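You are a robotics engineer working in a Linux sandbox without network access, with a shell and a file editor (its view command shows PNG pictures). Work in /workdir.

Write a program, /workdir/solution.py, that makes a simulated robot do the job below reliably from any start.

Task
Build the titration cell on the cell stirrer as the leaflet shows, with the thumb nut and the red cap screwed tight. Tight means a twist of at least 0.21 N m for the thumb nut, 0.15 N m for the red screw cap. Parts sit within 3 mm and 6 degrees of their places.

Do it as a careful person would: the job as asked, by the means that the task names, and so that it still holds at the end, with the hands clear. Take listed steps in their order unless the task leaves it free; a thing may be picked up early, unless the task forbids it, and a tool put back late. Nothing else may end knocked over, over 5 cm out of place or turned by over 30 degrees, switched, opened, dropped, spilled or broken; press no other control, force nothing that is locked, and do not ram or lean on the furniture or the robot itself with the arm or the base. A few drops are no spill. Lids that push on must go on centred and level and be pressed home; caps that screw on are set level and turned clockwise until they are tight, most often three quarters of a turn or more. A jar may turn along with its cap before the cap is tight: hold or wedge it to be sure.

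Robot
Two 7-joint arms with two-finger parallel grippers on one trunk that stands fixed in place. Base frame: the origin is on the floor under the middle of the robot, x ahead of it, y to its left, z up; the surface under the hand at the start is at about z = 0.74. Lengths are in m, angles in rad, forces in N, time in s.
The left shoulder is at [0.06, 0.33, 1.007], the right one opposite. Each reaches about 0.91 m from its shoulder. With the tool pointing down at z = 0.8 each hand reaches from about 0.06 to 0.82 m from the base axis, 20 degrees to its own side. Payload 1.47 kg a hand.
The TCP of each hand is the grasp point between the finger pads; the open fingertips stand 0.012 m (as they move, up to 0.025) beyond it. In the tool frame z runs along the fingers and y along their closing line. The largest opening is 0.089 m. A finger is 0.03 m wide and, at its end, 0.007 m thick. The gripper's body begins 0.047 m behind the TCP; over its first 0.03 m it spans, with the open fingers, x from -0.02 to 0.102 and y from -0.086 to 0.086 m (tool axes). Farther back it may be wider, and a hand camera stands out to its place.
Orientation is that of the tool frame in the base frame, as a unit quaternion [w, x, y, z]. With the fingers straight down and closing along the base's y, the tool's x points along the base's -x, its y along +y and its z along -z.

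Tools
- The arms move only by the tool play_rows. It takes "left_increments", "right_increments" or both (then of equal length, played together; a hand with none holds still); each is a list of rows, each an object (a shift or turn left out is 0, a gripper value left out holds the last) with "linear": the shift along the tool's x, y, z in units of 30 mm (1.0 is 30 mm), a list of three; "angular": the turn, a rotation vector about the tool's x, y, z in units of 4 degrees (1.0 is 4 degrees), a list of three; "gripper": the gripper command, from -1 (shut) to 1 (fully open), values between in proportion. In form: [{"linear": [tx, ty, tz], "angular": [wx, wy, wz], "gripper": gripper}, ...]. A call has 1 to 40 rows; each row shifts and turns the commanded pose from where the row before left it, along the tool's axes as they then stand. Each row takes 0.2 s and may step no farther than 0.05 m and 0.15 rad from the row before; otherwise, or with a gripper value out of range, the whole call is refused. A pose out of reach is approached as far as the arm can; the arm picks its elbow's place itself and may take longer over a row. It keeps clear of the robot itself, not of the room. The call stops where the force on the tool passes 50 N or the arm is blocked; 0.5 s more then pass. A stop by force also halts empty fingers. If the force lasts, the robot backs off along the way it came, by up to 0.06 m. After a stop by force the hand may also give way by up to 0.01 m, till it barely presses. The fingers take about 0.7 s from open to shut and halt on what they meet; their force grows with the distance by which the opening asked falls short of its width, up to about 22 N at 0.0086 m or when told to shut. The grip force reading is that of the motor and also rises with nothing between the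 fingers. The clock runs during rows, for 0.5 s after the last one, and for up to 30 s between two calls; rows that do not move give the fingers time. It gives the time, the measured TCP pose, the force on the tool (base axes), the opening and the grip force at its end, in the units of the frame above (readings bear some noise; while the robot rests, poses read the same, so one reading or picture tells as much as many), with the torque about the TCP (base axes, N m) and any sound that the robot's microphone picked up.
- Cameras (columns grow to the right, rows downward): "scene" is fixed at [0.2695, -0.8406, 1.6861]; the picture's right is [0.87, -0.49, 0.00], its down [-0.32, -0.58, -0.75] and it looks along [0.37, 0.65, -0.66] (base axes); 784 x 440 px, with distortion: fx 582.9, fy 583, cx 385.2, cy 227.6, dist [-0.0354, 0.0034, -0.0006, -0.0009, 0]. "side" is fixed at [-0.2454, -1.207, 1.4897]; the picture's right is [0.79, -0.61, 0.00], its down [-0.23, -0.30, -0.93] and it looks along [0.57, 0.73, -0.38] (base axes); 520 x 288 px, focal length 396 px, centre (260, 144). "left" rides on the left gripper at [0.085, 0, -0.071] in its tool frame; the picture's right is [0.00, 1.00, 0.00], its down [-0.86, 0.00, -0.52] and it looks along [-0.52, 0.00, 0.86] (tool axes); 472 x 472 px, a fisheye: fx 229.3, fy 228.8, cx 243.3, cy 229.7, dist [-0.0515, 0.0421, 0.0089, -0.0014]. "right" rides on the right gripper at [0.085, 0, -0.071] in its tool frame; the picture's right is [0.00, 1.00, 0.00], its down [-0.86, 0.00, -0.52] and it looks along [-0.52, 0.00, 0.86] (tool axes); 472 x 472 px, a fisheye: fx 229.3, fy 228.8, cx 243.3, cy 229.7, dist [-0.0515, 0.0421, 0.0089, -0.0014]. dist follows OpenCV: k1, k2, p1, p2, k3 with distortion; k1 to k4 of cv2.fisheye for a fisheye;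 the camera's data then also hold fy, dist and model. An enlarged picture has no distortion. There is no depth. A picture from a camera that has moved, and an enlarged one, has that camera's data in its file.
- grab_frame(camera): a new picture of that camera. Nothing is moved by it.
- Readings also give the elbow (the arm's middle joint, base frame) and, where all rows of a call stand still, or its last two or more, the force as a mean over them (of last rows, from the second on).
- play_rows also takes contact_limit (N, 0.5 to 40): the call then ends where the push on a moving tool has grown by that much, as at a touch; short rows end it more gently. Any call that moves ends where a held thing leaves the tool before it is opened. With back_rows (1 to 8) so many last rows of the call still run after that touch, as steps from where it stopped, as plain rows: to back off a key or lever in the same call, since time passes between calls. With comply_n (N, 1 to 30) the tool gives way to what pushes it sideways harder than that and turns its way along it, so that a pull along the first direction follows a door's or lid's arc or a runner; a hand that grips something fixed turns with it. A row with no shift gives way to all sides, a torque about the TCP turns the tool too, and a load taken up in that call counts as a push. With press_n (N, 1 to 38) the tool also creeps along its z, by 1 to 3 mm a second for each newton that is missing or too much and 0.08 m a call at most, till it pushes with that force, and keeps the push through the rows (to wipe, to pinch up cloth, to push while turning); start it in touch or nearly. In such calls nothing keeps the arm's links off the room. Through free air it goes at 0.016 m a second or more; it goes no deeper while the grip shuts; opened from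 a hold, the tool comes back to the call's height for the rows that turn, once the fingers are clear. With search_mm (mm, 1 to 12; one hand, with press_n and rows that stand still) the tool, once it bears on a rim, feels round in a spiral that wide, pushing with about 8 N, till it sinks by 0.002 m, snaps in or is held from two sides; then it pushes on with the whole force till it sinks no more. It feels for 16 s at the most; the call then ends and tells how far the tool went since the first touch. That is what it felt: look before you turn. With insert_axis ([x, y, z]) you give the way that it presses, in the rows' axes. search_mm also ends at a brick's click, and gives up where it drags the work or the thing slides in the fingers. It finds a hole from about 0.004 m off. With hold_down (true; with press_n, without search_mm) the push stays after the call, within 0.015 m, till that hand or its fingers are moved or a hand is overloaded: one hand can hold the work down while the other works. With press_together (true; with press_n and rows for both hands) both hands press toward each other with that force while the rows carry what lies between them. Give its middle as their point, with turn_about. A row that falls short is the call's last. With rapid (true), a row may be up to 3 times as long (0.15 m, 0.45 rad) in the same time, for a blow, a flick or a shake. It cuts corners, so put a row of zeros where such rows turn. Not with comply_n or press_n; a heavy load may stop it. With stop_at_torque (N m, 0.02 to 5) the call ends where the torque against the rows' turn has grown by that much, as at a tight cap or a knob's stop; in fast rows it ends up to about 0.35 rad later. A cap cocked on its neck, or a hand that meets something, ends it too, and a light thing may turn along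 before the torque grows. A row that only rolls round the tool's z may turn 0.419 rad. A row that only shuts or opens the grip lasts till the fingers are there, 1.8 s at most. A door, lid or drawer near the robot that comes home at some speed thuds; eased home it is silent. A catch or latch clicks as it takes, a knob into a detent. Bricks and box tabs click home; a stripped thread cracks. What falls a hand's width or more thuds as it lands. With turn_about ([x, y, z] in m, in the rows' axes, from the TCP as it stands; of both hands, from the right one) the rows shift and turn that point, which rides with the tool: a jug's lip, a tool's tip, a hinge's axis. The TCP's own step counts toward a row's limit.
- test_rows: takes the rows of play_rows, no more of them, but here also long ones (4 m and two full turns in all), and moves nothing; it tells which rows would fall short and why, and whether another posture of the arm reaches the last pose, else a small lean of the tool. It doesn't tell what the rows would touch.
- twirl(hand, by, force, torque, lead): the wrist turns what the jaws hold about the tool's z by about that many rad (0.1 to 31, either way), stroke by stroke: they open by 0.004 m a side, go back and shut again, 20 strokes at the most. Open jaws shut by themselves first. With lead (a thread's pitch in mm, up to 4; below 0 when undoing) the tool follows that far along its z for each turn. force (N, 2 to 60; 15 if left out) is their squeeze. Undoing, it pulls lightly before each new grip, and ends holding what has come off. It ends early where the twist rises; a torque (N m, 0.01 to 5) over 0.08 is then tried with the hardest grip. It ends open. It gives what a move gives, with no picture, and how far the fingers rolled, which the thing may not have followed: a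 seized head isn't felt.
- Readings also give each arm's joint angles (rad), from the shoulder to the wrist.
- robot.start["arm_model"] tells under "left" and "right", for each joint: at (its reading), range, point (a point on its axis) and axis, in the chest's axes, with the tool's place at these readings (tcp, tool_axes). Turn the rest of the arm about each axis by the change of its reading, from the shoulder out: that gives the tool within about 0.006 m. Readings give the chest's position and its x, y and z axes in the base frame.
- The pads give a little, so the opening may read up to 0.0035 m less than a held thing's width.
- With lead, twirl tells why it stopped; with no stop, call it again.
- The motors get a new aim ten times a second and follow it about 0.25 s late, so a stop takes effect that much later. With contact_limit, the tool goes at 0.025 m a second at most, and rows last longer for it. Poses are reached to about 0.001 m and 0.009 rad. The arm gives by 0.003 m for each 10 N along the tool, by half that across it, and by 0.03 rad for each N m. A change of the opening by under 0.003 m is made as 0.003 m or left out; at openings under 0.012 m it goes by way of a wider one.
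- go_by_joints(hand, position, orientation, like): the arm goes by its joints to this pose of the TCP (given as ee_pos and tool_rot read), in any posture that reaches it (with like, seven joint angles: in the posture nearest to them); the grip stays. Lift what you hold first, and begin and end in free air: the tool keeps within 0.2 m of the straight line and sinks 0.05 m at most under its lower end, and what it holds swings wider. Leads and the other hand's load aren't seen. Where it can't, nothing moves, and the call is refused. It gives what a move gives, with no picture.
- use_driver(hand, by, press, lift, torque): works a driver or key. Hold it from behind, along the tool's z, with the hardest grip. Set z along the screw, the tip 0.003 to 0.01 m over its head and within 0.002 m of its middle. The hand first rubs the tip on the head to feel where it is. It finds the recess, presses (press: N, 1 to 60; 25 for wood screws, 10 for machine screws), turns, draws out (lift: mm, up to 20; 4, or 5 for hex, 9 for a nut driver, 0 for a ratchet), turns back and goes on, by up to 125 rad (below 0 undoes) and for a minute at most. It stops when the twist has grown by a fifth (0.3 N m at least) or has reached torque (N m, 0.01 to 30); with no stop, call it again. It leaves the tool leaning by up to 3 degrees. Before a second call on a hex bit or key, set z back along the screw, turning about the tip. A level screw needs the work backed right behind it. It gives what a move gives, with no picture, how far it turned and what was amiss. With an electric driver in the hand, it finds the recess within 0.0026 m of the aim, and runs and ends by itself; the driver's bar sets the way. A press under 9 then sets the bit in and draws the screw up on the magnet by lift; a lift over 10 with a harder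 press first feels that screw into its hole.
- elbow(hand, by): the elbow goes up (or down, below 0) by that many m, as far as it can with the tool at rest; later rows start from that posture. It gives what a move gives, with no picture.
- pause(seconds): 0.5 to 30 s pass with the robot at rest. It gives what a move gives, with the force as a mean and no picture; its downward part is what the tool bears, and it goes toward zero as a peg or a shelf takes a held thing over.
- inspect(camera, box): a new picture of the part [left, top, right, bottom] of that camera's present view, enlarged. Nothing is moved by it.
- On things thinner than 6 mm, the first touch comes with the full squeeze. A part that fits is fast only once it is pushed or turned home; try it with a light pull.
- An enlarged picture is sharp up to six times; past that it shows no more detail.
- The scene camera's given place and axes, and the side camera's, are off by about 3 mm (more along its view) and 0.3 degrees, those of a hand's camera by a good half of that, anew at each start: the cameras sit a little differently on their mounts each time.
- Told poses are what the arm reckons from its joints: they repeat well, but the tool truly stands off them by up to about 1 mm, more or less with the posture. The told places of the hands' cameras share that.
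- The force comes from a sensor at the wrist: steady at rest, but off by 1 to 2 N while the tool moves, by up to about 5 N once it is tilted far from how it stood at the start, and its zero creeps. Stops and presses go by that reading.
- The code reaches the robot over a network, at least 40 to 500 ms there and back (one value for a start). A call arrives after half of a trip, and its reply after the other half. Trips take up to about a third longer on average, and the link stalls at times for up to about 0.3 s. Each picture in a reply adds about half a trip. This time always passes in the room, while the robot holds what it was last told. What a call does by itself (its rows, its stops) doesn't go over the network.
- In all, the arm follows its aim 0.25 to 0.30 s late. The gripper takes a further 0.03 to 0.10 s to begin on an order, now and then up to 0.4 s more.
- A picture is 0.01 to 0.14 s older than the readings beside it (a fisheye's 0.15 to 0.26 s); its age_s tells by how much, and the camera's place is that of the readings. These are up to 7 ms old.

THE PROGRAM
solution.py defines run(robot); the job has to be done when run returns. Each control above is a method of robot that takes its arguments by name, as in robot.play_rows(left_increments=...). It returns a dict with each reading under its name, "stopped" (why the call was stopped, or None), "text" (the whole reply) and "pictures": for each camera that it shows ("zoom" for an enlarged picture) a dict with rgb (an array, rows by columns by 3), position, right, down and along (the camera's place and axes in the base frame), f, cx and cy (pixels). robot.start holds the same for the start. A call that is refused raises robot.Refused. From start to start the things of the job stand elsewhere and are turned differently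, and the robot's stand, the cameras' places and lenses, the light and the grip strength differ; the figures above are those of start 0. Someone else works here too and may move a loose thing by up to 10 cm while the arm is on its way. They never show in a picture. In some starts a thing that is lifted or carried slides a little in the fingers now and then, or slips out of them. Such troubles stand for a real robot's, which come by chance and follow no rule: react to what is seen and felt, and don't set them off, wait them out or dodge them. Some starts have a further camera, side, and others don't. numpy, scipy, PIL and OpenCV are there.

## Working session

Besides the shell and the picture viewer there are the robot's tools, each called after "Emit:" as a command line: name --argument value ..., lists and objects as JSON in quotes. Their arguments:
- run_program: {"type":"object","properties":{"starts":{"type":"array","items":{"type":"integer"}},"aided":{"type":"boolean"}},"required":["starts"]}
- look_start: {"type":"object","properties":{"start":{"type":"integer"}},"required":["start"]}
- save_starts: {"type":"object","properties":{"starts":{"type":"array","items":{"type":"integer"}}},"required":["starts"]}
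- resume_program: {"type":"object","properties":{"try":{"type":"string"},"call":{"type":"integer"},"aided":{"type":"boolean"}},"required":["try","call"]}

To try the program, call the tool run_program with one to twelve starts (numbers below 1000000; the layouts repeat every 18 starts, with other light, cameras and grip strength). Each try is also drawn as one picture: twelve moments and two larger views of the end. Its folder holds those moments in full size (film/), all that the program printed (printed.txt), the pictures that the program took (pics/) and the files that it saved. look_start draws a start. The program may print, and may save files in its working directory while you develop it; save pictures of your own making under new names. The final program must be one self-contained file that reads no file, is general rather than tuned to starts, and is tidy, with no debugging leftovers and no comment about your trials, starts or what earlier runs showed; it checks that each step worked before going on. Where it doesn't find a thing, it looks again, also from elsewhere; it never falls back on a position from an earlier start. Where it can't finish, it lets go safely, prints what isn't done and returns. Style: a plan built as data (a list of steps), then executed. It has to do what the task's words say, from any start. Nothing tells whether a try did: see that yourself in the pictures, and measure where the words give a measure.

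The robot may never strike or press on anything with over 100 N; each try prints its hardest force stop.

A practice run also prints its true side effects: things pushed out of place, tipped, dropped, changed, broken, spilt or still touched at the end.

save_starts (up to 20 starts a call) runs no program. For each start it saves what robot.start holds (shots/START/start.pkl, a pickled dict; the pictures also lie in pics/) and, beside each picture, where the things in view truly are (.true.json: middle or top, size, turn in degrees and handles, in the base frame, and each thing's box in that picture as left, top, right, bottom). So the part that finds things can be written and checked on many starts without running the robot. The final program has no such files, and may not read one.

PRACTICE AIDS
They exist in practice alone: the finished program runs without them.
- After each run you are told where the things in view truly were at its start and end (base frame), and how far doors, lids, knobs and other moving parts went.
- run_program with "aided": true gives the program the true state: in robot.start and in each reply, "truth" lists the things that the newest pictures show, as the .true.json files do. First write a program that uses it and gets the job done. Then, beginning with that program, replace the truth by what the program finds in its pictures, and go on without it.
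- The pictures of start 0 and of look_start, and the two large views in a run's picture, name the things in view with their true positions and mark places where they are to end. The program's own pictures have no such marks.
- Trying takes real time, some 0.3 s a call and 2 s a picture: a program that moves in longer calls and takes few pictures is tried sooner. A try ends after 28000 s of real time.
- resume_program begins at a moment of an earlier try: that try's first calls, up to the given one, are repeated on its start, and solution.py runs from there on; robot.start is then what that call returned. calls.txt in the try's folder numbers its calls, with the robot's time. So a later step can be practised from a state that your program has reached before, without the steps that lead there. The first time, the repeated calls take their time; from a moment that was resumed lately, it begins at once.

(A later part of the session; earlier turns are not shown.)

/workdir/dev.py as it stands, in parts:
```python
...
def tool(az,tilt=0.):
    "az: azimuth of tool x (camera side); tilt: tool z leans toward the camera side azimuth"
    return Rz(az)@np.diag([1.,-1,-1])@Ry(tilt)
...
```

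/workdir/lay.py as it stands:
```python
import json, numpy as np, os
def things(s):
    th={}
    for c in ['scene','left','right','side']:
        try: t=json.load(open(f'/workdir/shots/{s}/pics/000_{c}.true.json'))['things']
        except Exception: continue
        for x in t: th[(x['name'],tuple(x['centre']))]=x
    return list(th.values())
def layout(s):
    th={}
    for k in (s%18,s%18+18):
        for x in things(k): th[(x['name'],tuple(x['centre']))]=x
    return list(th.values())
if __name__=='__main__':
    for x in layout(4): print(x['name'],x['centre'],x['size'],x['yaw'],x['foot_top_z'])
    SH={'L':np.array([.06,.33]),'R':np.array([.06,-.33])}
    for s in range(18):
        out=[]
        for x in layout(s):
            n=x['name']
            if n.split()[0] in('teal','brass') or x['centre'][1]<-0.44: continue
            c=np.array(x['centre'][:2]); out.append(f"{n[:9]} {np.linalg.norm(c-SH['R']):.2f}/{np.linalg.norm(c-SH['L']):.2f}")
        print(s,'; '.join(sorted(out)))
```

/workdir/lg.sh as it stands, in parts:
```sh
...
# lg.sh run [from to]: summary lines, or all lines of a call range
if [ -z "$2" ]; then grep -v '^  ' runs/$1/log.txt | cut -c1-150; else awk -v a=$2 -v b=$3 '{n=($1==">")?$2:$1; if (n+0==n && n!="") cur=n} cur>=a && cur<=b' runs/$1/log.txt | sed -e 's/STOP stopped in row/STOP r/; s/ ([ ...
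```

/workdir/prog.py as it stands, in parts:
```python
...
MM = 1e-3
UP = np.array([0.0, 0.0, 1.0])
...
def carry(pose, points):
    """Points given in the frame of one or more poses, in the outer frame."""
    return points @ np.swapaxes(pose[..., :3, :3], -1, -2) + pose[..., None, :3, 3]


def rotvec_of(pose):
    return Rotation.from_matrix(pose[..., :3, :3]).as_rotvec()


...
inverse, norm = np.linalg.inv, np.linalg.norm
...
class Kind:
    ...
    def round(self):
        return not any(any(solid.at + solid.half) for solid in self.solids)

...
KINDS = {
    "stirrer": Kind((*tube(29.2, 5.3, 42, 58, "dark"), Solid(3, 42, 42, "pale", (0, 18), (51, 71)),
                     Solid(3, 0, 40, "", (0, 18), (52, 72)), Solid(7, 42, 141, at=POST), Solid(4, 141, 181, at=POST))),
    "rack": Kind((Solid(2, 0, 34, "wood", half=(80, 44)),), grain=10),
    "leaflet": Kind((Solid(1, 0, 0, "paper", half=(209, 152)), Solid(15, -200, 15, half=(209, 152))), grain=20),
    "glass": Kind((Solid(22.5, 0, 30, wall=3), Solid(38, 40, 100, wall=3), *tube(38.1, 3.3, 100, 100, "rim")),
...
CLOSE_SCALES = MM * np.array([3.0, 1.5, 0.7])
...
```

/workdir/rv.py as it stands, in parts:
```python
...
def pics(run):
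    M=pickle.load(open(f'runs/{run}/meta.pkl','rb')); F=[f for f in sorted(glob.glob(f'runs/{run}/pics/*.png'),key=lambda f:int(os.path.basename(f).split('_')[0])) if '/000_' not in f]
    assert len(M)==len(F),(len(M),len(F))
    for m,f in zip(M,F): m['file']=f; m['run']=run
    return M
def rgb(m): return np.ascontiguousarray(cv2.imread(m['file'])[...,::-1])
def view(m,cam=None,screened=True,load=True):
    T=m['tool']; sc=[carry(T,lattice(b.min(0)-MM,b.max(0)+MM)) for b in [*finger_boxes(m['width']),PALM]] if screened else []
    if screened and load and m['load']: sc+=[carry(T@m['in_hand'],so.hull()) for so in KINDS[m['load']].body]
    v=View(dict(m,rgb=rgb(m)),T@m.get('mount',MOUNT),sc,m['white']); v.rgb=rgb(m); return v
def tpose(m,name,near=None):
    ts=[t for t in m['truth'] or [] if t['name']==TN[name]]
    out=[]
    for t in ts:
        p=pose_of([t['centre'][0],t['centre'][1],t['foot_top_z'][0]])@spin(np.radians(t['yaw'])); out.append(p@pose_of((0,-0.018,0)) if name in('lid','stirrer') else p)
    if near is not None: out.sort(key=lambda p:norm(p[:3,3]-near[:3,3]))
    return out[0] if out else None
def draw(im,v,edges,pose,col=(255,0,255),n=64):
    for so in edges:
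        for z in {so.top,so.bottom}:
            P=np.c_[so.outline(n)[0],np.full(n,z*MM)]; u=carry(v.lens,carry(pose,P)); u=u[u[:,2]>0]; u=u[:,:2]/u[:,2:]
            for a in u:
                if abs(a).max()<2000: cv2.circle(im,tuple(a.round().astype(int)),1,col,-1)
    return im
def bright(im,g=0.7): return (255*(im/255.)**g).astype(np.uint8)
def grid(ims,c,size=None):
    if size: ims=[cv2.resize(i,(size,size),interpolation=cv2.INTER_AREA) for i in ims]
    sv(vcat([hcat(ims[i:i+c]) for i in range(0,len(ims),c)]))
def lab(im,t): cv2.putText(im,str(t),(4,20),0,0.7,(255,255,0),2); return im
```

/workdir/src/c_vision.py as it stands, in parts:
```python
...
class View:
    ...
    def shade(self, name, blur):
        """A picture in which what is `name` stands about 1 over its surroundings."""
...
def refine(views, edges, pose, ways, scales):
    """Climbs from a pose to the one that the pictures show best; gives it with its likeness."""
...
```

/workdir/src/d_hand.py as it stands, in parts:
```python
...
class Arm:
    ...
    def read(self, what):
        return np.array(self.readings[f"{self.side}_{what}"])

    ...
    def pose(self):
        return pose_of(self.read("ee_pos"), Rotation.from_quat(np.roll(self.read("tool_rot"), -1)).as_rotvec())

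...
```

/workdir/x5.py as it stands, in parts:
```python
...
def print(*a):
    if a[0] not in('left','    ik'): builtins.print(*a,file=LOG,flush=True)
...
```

View /workdir/v/a.png

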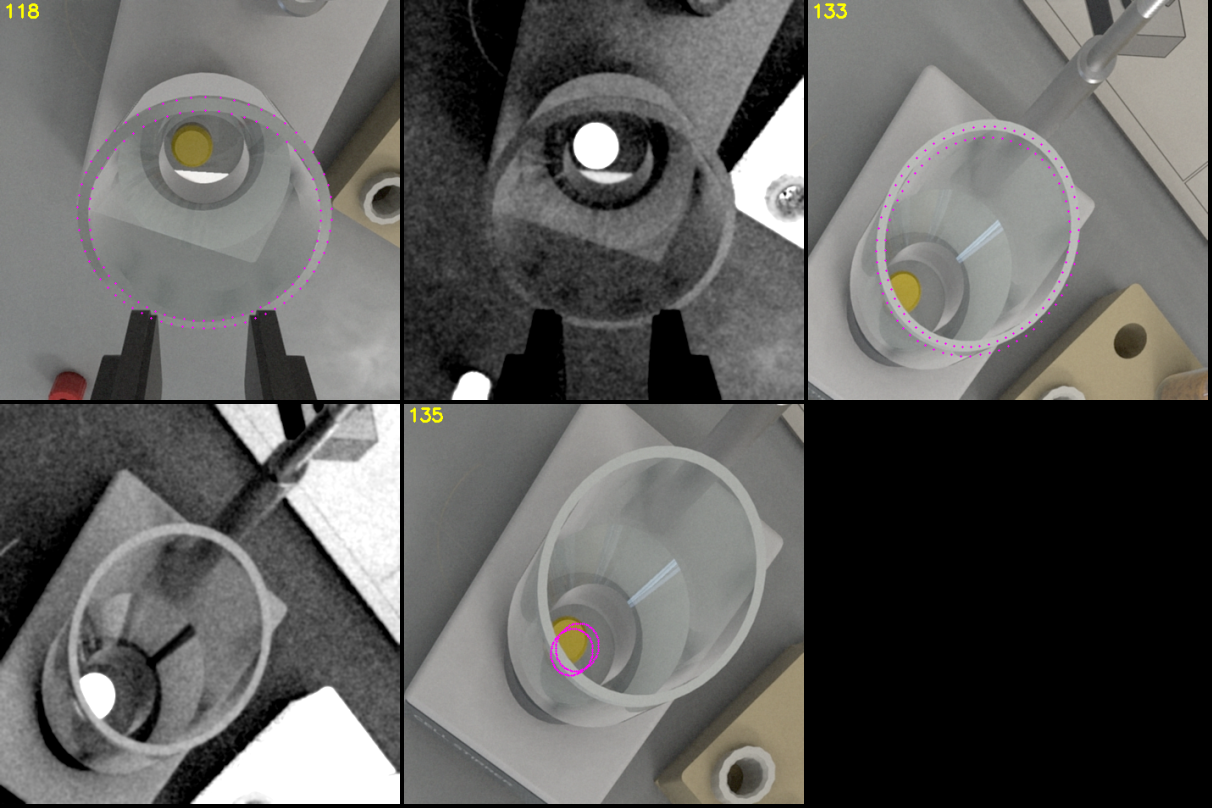

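```bash
cd /workdir; cat > t.py <<'E'
exec(open('rv.py').read())
import re
for st in (1,3,4,5,6,7):
    M=pics(f'028_start{st}'); last=None; out=[]
    for m in M:
        d,g,s=(tpose(m,k) for k in('disc','glass','stirrer'))
        if d is not None and g is not None and abs(d[2,3]-0.786)<0.01:
            o=tuple(((d-g)[:2,3]*1e3).round().astype(int).tolist())
            if o!=last: out.append(f"{m['n']}:{o[0]},{o[1]}"); last=o
    print(st,' '.join(out)); print('   ',[l[2:].strip().replace(' offset','') for l in open(f'runs/028_start{st}/log.txt') if l[0]=='>' and ' offset ' in l])
E
python t.py; grep -h -B1 '^== ' runs/028_*/log.txt | grep measure | grep -v -E 'disc|lid s.*hold' | awk '{print}' | sed -E 's/> [0-9]+ measure //; s/score [0-9.]+\///; s/head.*//' | sort | awk -F' [0-9]\\.' '{k=$1; a[k]=a[k] " 0." $2} END{for(k in a) print k,a[k]}' | sed 's/moved //g'
```

```text
1 118:8,6 156:7,6 176:2,1 288:1,1 490:1,2 521:1,1 551:2,1 624:2,2
    ['123 [7.3, 7.2]', '158 [6.5, 5.8]', '178 [1.1, 1.5]', '198 [0.7, 1.6]', '218 [0.6, 0.8]']
3 117:-1,-1 158:0,0 203:0,-1 414:1,-1
    ['122 [-2.1, -1.6]', '160 [0.8, -1.1]']
4 115:1,1 222:2,0 366:2,1 392:1,1
    ['120 [0.7, 1.8]', '152 [0.9, 1.2]']
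5 115:-1,6 164:0,2 474:1,2
    ['135 [-1.0, 5.8]', '166 [0.3, 1.5]']
6 121:0,-1
    ['126 [-0.6, -0.9]']
7 119:-1,0
    ['124 [-0.7, 0.6]']
red cap  0.84 [0.7, -0.3]  0.85 [0.5, -0.4]  0.86 [0.4, -0.3]  0.86 [0.9, -0.6]  0.89 [-0.7, -1.3]  0.93 [-1.3,
left sleeve  0.94 [0.1, 0.99 [-0.1, 0.99 [-0.1, 0.99 [-0.7, -0.7]  0.00 [-0.0, 0.00 [-0.1,
generator  0.60 [0.1, -0.3]  0.60 [0.2, 0.81 [-0.1, 0.84 [0.0, -0.0]  0.95 [0.5,
wide sleeve  0.98 [0.5, 0.99 [-0.0, 0.99 [-0.9, -0.1]  0.99 [0.3, 0.99 [0.3,
right sleeve  0.90 [0.1, 0.94 [0.2, -0.1]  0.00 [-0.1, 0.00 [-0.2, 0.00 [-0.5, 0.00 [0.1, -0.3] 
lid  0.67 [0.2, 0.71 [1.0, -0.0]  0.76 [-0.4, -1.0]  0.77 [-0.3, 0.79 [-0.2, -0.5]  0.79 [-0.7,
thumb nut  0.70 [1.4, -0.6]  0.96 [-1.2, 0.96 [-1.3, -0.0]  0.97 [-0.4, -0.4]  0.98 [-0.2, -0.1]  0.99 [-0.5, -0.6] 
glass  0.48 [1.5, -0.3]  0.52 [0.6, 0.60 [0.8, -0.3]  0.62 [-0.1, 0.71 [0.6, 0.72 [-0.3,
septum  0.48 [2.3, 0.51 [2.3, 0.53 [1.9, 0.70 [0.9, -0.4]  0.98 [-2.8, 0.99 [0.4, -1.9] 
black electrode  0.46 [0.2, 0.54 [0.4, -0.3]  0.55 [0.4, 0.63 [0.3, 0.67 [-0.6,
gas tube  0.73 [0.3, -0.3]  0.74 [-0.3, -0.4]  0.75 [1.1, 0.77 [0.8, 0.79 [0.1,
```

```bash
cd /workdir; for s in 1 3 4 5 6 7; do sed -n '/== fit the septum/,/== fit the red/p' runs/028_start$s/log.txt | grep -E "measure (septum|lid)|conta': 5|'searc'|seating" | sed -E "s/t[0-9]+ . play[0-9]* //; s/score [0-9.]+\///; s/ F\[.*STOP/ STOP/; s/ F\[.*//; s/\{.*\}//; s/stopped in row//" | cut -c1-118 | tail -n +2; echo; done
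```

```text
> seating lean 10 head 28 p[670.6, 35.1, 944.7] cost 1.1
> 506 measure lid 0.72 moved [1.4, 0.4] head 28 err [0.4, 0.2, -0.0] tilt 0 yaw -0.3 | hold err [0.2, 0.1, -1.3] tilt 
  510  p[672.7, 35.1, 958.6] d[0.3, -0.3, -0.1]
  511  p[671.9, 35.2, 947.7] d[-0.5, -0.2, 7.0] STOP  7 (right hand): the force on the tool changed by as much as was 
  512  p[668.8, 35.2, 943.7] d[-3.1, 0.0, -4.0] STOP  8 (right hand): it sank and bears again, or is held from two sid
  513  p[668.8, 35.3, 943.7] d[0.0, 0.1, 3.0]
> 521 measure septum 0.98 moved [-2.8, 0.5] head 27 err [0.8, 0.5, -0.0] tilt 0 

> seating lean 5 head 30 p[665.2, -22.1, 942.6] cost 1.1
> 429 measure lid 0.71 moved [0.2, 1.7] head 30 err [0.2, 0.4, -0.0] tilt 0 yaw 0.5 | hold err [0.0, 0.7, -0.0] tilt 3
  433  p[665.5, -20.5, 956.9] d[0.1, -0.5, 0.3]
  434  p[665.7, -20.2, 942.2] d[0.3, -0.2, 3.6] STOP  7 (right hand): the force on the tool changed by as much as was 
> 439 measure septum 0.29 moved [6.4, 1.9] head 30 err [5.6, 2.8, -0.0] tilt 0 
> 442 measure septum 0.70 moved [0.9, -0.4] head 30 err [0.1, 0.6, -0.0] tilt 0 

> seating lean 5 head 24 p[425.0, -132.1, 942.3] cost 1.0
> 380 measure lid 0.75 moved [-0.1, 0.5] head 24 err [0.7, -0.1, -0.0] tilt 0 yaw -0.2 | hold err [-0.2, 0.3, -0.3] ti
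  384  p[425.4, -131.9, 955.9] d[0.4, -0.2, -0.4]
  385  p[424.9, -132.2, 946.4] d[-0.1, -0.5, 8.1] STOP  6 (right hand): the force on the tool changed by as much as wa
  386  p[425.3, -133.4, 942.1] d[0.4, -1.2, -4.3] STOP  8 (right hand): it sank and bears again, or is held from two s
  387  p[425.3, -133.4, 942.1] d[0.0, 0.0, 3.8] STOP  2 (right hand): the force on the tool changed by as much as was 
> 392 measure septum 0.99 moved [0.4, -1.9] head 23 err [0.3, 0.2, -0.0] tilt 0 

> seating lean 5 head 26 p[616.0, -94.5, 942.7] cost 0.8
> 489 measure lid 0.70 moved [0.1, 0.6] head 26 err [-0.3, 0.4, -0.0] tilt 0 yaw 0.2 | hold err [-0.2, -0.1, -0.2] til
  493  p[615.7, -93.5, 956.8] d[-0.3, 0.0, 0.1]
  494  p[615.7, -93.6, 942.3] d[-0.3, -0.1, 3.6] STOP  7 (right hand): the force on the tool changed by as much as was
> 499 measure septum 0.28 moved [5.7, 2.9] head 25 err [5.6, 3.2, -0.0] tilt 0 
> 502 measure septum 0.48 moved [2.3, 0.6] head 25 err [2.2, 0.9, -0.0] tilt 0 

> seating lean 5 head 20 p[621.7, -73.5, 942.9] cost 0.7
> 363 measure lid 0.73 moved [0.4, 1.4] head 20 err [-0.2, 0.5, -0.0] tilt 0 yaw -0.1 | hold err [-0.6, 0.0, -0.6] til
  367  p[622.4, -71.0, 956.8] d[0.2, 0.4, -0.1]
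  368  p[622.6, -71.2, 945.8] d[0.4, 0.2, 6.9] STOP  7 (right hand): the force on the tool changed by as much as was a
  369  p[620.7, -72.1, 942.4] d[-1.9, -0.9, -3.4] STOP  8 (right hand): it sank and bears again, or is held from two s
  370  p[620.7, -72.1, 942.4] d[0.0, 0.0, 3.5]
> 377 measure septum 0.35 moved [5.1, 1.7] head 19 err [4.8, 1.8, -0.0] tilt 0 
> 380 measure septum 0.53 moved [1.9, 0.3] head 19 err [1.5, 0.4, -0.0] tilt 0 

> seating lean 5 head 28 p[563.0, -67.1, 942.6] cost 0.8
> 483 measure lid 0.69 moved [0.1, 1.1] head 28 err [-0.3, -0.1, -0.0] tilt 0 yaw 0.3 | hold err [0.2, -0.1, -0.9] til
  487  p[563.4, -65.6, 956.2] d[0.2, 0.1, -0.4]
  488  p[563.7, -65.5, 942.1] d[0.5, 0.2, 3.5] STOP  7 (right hand): the force on the tool changed by as much as was a
> 493 measure septum 0.30 moved [5.7, 2.8] head 27 err [5.5, 2.9, -0.0] tilt 0 
> 496 measure septum 0.51 moved [2.3, 0.7] head 27 err [2.1, 0.8, -0.0] tilt 0 
```

```bash
cd /workdir; cat > t.py <<'E'
exec(open('rv.py').read())
ims=[]
for st,n in ((5,499),(5,502),(4,392),(7,493)):
    m={m['n']:m for m in pics(f'028_start{st}')}[n]; v=view(m); im=bright(v.rgb.copy())
    im[v.open==0]//=2
    ims.append(lab(draw(im,v,KINDS['septum'].edges,tpose(m,'septum')),n))
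    ims.append(cv2.cvtColor(np.clip(v.shade('grey',1.0)*80+220,0,255).astype(np.uint8),cv2.COLOR_GRAY2RGB))
grid(ims,4,300)
E
python t.py
```

```text
(no output)
```

View /workdir/v/a.png

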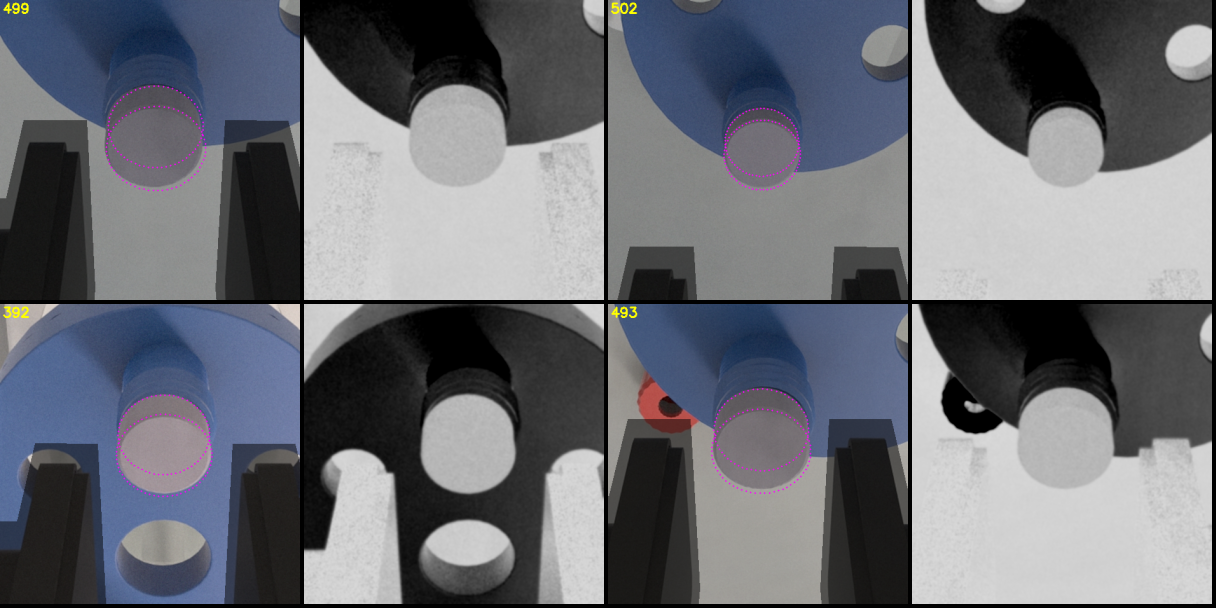

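```bash
cd /workdir; cat > t.py <<'E'
exec(open('rv.py').read())
def fit(m,ih):
    kind=KINDS[m['load']]; tool=m['tool']; pose=tool@ih; g=kind.grip
    lever=pose[:3,:3]@np.r_[g.at,(g.floor+g.top)/2]*MM
    turn=tool[:3,1]/0.02 if kind.round else UP/kind.extent
    ways=np.array([np.r_[UP,0,0,0],np.r_[np.cross(lever,turn),turn]])
    v=view(m,load=False); p,s=refine([v],kind.edges,pose,ways,CLOSE_SCALES)
    r=np.degrees(rotvec_of(p@inverse(pose))); a=r@tool[:3,1] if kind.round else r[2]
    return a,(p-pose)[2,3]*1e3,s
from collections import defaultdict
R=defaultdict(list)
for d in sorted(glob.glob('runs/028*')):
    M=[m for m in pics(d[5:]) if 'check_hold' in m['why']]; ref=None
    for m in M:
        if m['load'] not in('lid','gas tube','black electrode','generator','drying tube','glass'): continue
        if 'take' in m['why']: ih=m['in_hand']; ref=fit(m,ih)
        else:
            f=fit(m,ih); R[m['load']].append(f"{f[0]:.1f}({f[0]-ref[0]:.1f}) z{f[1]-ref[1]:.1f} s{f[2]:.1f}"+(f" h{np.degrees(np.arctan2(*inverse(ih)[1::-1,0])):.0f}" if m['load']=='lid' else ''))
for k in R: print(k,' | '.join(R[k]))
E
python t.py; grep -h 'hold lid was' runs/028_*/log.txt | sed -E 's/.*was (.*) fit.*(w.*)/\1 \2/' | paste - -
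```

```text
glass -0.7(-0.7) z0.2 s0.4 | -5.3(-3.8) z5.2 s0.5 | -3.8(-4.2) z-0.5 s0.4 | -3.7(-1.4) z-0.4 s0.3 | -3.6(3.5) z-4.6 s0.5 | -3.1(-3.8) z-0.8 s0.4
gas tube -0.4(-0.4) z-0.3 s0.6 | -0.6(-0.7) z-0.2 s0.5 | -1.0(-1.1) z-0.3 s0.6 | -0.8(-0.8) z-0.4 s0.5 | -0.6(-0.7) z-0.1 s0.5 | -0.8(0.2) z-0.2 s0.6 | -0.9(-0.1) z-0.2 s0.5 | -0.8(-0.0) z-0.1 s0.5 | 0.0(0.3) z0.2 s0.5 | 0.1(11.4) z-1.7 s0.5 | -1.3(10.0) z-1.8 s0.5 | 0.1(1.4) z0.2 s0.5 | -1.2(1.6) z-0.3 s0.5 | -0.7(2.1) z-0.1 s0.5 | -0.1(0.6) z-0.0 s0.5 | -1.5(0.8) z0.1 s0.5
lid 2.7(0.2) z-0.4 s0.4 h160 | -0.1(-0.2) z-0.7 s0.6 h60 | -0.3(0.2) z-0.1 s0.3 h-170 | 0.1(-0.1) z0.0 s0.6 h50 | -0.5(-0.2) z-0.8 s0.6 h60 | -0.4(-0.2) z-0.3 s0.4 h60
black electrode -6.1(1.0) z2.9 s0.5 | 0.4(0.1) z-0.2 s0.4 | 1.3(1.5) z-0.2 s0.5 | 1.1(-0.4) z0.3 s0.4 | -0.0(3.6) z0.6 s0.5
generator -0.5(-0.8) z0.1 s0.6 | -2.2(-2.5) z3.6 s0.7 | 0.9(1.1) z0.3 s0.6 | 0.5(0.2) z-0.0 s0.7 | -1.1(1.4) z0.4 s0.7
drying tube -5.9(3.3) z-0.9 s0.2 | -2.6(-7.9) z4.5 s0.3 | -21.2(-30.9) z1.1 s0.3 | -18.9(-46.4) z20.8 s0.2 | -5.1(-6.0) z10.2 s0.2
[1.6, -1.9, -0.5] tilt 0/0 yaw -2.9 w 16.8	[0.1, -0.3, -0.8] tilt 0/1 yaw 0.8 w 16.8
[-0.5, 0.4, -0.5] tilt 0/0 yaw -0.3 w 17.2	[0.2, 0.1, -0.4] tilt 0/1 yaw -0.4 w 17.2
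[0.6, 0.7, -0.5] tilt 0/0 yaw 0.1 w 17.6	[-1.2, 0.0, 0.7] tilt 0/0 yaw -0.3 w 17.6
[-0.2, -1.2, 0.5] tilt 0/0 yaw -0.9 w 18.0	[-0.3, 0.0, 0.1] tilt 0/1 yaw -1.0 w 18.0
[0.3, -1.0, -0.5] tilt 0/0 yaw 0.1 w 17.3	[-0.9, -0.0, 0.7] tilt 0/1 yaw -0.5 w 17.3
[-0.5, -0.1, -0.5] tilt 0/0 yaw 0.0 w 17.3	[0.3, 0.1, 0.8] tilt 0/1 yaw -0.8 w 17.3
```

```bash
cd /workdir; cat > t.py <<'E'
exec(open('rv.py').read())
def fit(m,ih):
    kind=KINDS[m['load']]; tool=m['tool']; pose=tool@ih; g=kind.grip
    lever=pose[:3,:3]@np.r_[g.at,(g.floor+g.top)/2]*MM
    ways=np.array([np.r_[UP,0,0,0]]+[np.r_[np.cross(lever,turn),turn] for turn in (tool[:3,1]/kind.extent,UP/kind.extent)])
    v=view(m,load=False); p,s=refine([v],kind.edges,pose,ways,CLOSE_SCALES)
    r=np.degrees(rotvec_of(p@inverse(pose)))
    return f"yaw {r[2]:.1f} pitch {r@tool[:3,1]:.1f} boss {((carry(p,MM*np.array([[0,68,15]]))-carry(pose,MM*np.array([[0,68,15]])))[0]*1e3).round(1)} s{s:.2f}"
for d in sorted(glob.glob('runs/028*')):
    M=[m for m in pics(d[5:]) if 'check_hold' in m['why'] and m['load']=='lid']
    print(fit(M[0],M[0]['in_hand']),'|',fit(M[1],M[0]['in_hand']))
E
python t.py; cat tp.py
```

```text
yaw 2.6 pitch -0.1 boss [-1.   4.1 -1.2] s0.44 | yaw 2.7 pitch 0.1 boss [ 4.4 -1.1 -1.4] s0.41
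yaw 0.1 pitch -0.0 boss [-0.1 -0.   0.1] s0.54 | yaw -0.0 pitch 0.5 boss [ 0.1 -0.2 -0.2] s0.58
yaw -0.6 pitch -1.1 boss [-0.1 -1.2 -0.5] s0.31 | yaw 0.1 pitch -3.3 boss [-0.5  0.6 -0.7] s0.37
yaw 0.3 pitch 0.6 boss [0.3 0.1 0.2] s0.63 | yaw 0.1 pitch 0.7 boss [0.2 0.1 0.1] s0.59
yaw -0.3 pitch 0.2 boss [0.3 0.4 0.7] s0.49 | yaw -0.5 pitch 0.5 boss [-0.  -0.9  0. ] s0.59
yaw -0.4 pitch 0.9 boss [ 0.4 -0.8  1.3] s0.46 | yaw -0.8 pitch 1.5 boss [ 0.3 -1.5  1.4] s0.47
import sys,time,pickle
exec(open('prog.py').read())
from lay import layout
TN={'stirrer':'cell stirrer','rack':'electrode holder','glass':'glass cell body','disc':'stirring disc','lid':'cell lid','thumb nut':'thumb nut','red cap':'red screw cap','generator':'generator electrode'}
LEAF={0:(.897,-.09),1:(.878,-.202),2:(.839,-.02),3:(.913,-.109),5:(.864,-.127),6:(.859,-.132),7:(.888,-.088),8:(.829,-.019),9:(.82,-.142),10:(.806,-.147),12:(.83,-.08),13:(.789,-.061)}
class Fake:
    class Refused(Exception): pass
    def __init__(s,n): s.start=pickle.load(open(f'shots/{n}/start.pkl','rb'))
def world(job,s):
    for t in layout(s):
        for n,tn in TN.items():
            if t['name']==tn:
                p=pose_of([*t['centre'][:2],TABLE])
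                if not KINDS[n].round: p=p@spin(np.radians(t['yaw']))
                job.where[n]=p@pose_of((0,-0.018,0)) if n in('lid','stirrer') else p
        if t['name']=='rubber septum': rk=pose_of([*t['centre'][:2],TABLE])@spin(np.radians(t['yaw']))@pose_of((-.06,.026,0))
    job.where['rack']=rk
    for n,sl in RACKED.items(): job.where[n]=pose_of(carry(rk,MM*np.array([sl]))[0])
    far=max(carry(p,KINDS[n].points)[:,0].max() for n,p in job.where.items() if p[1,3]<0.1)
    job.where['leaflet']=pose_of((*LEAF.get(s,(max(far+0.095,0.79),-0.1)),TABLE))@spin(-np.pi/2)@LEAFLET_STANCE
def setp(arm,pose,q=None):
    if q is None: q=arm.kinematics.solve(pose[None])[0][0]
    r=arm.readings; h=arm.side; r[h+'_ee_pos']=pose[:3,3]; r[h+'_tool_rot']=np.roll(Rotation.from_matrix(pose[:3,:3]).as_quat(),1); r[h+'_joint angles']=q; r[h+'_elbow']=arm.kinematics.forward(q[None])[1][0,3]
N=[0]
def sw(a,p,q): N[0]+=1; setp(a,p,q)
Arm.swing=sw
Arm.rest=lambda a:None
Arm.open_to=lambda a,w:a.readings.__setitem__(a.side+'_width',min(w,0.089))
_ch=cheapest; C=[0]
def cheapest(o,c): C[0]=min(x[0] for x in o); return _ch(o,c)
def d(g): return f"{np.degrees(np.arcsin(g[2,0])):.0f}"
if __name__=='__main__':
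  for s in map(int,sys.argv[1].split(',')) if len(sys.argv)>1 else range(18):
    job=Job(Fake(s)); out=[]; t0=time.time(); N[0]=0; room=job.room
    try:
        for arm in job.arms:
            for spot in SURVEY_SPOTS[arm.side]: job.overlook(arm,spot)
            job.park(arm)
        world(job,s)
        for st in PLAN:
            n=st.part; k=KINDS[n]
            if isinstance(st,Fit):
                arm,g,l=room.plan_transfer(n,st.let_go_at(job.where),st.depth*MM); out.append(f"{n[:3]} {arm.side[0]}{d(g)}:{C[0]:.1f}")
                job.make_way_for(arm); arm.open_to(k.grip.width*MM+TO_TAKE); over=k.points[:,2].max()-k.grip.floor*MM
                job.go(arm,room.above(arm,lift(over)@job.where[n]@g)); setp(arm,job.where[n]@g); arm.open_to(k.grip.width*MM); arm.load,arm.in_hand=n,inverse(g); del job.where[n]
                setp(arm,room.above(arm,arm.pose)); goal=st.let_go_at(job.where)@l; hov=room.above(arm,lift(st.depth*MM)@goal)
                job.go(arm,room.vantage(arm,hov,st.base)); job.go(arm,hov); arm.load=None; job.where[n]=job.where[st.base]@pose_of(MM*np.array(st.seat))
                arm.open_to(k.grip.width*MM+TO_LEAVE); setp(arm,room.above(arm,goal)); job.go(arm,room.vantage(arm,arm.pose,n))
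            else:
                arm,g,stroke=room.plan_strokes(n,lift(-st.travel*MM)@job.where[n]); out.append(f"S {arm.side[0]}{d(g)}/{stroke:.1f}:{C[0]:.1f}")
                job.make_way_for(arm); job.go(arm,room.above(arm,lift(.015)@job.where[n]@g)); job.where[n]=lift(-st.travel*MM)@job.where[n]
        for arm in job.arms: job.park(arm)
    except Trouble as e: out.append('TROUBLE '+str(e))
    print(s,'|'.join(out),N[0],f'{time.time()-t0:.0f}s',flush=True)
```

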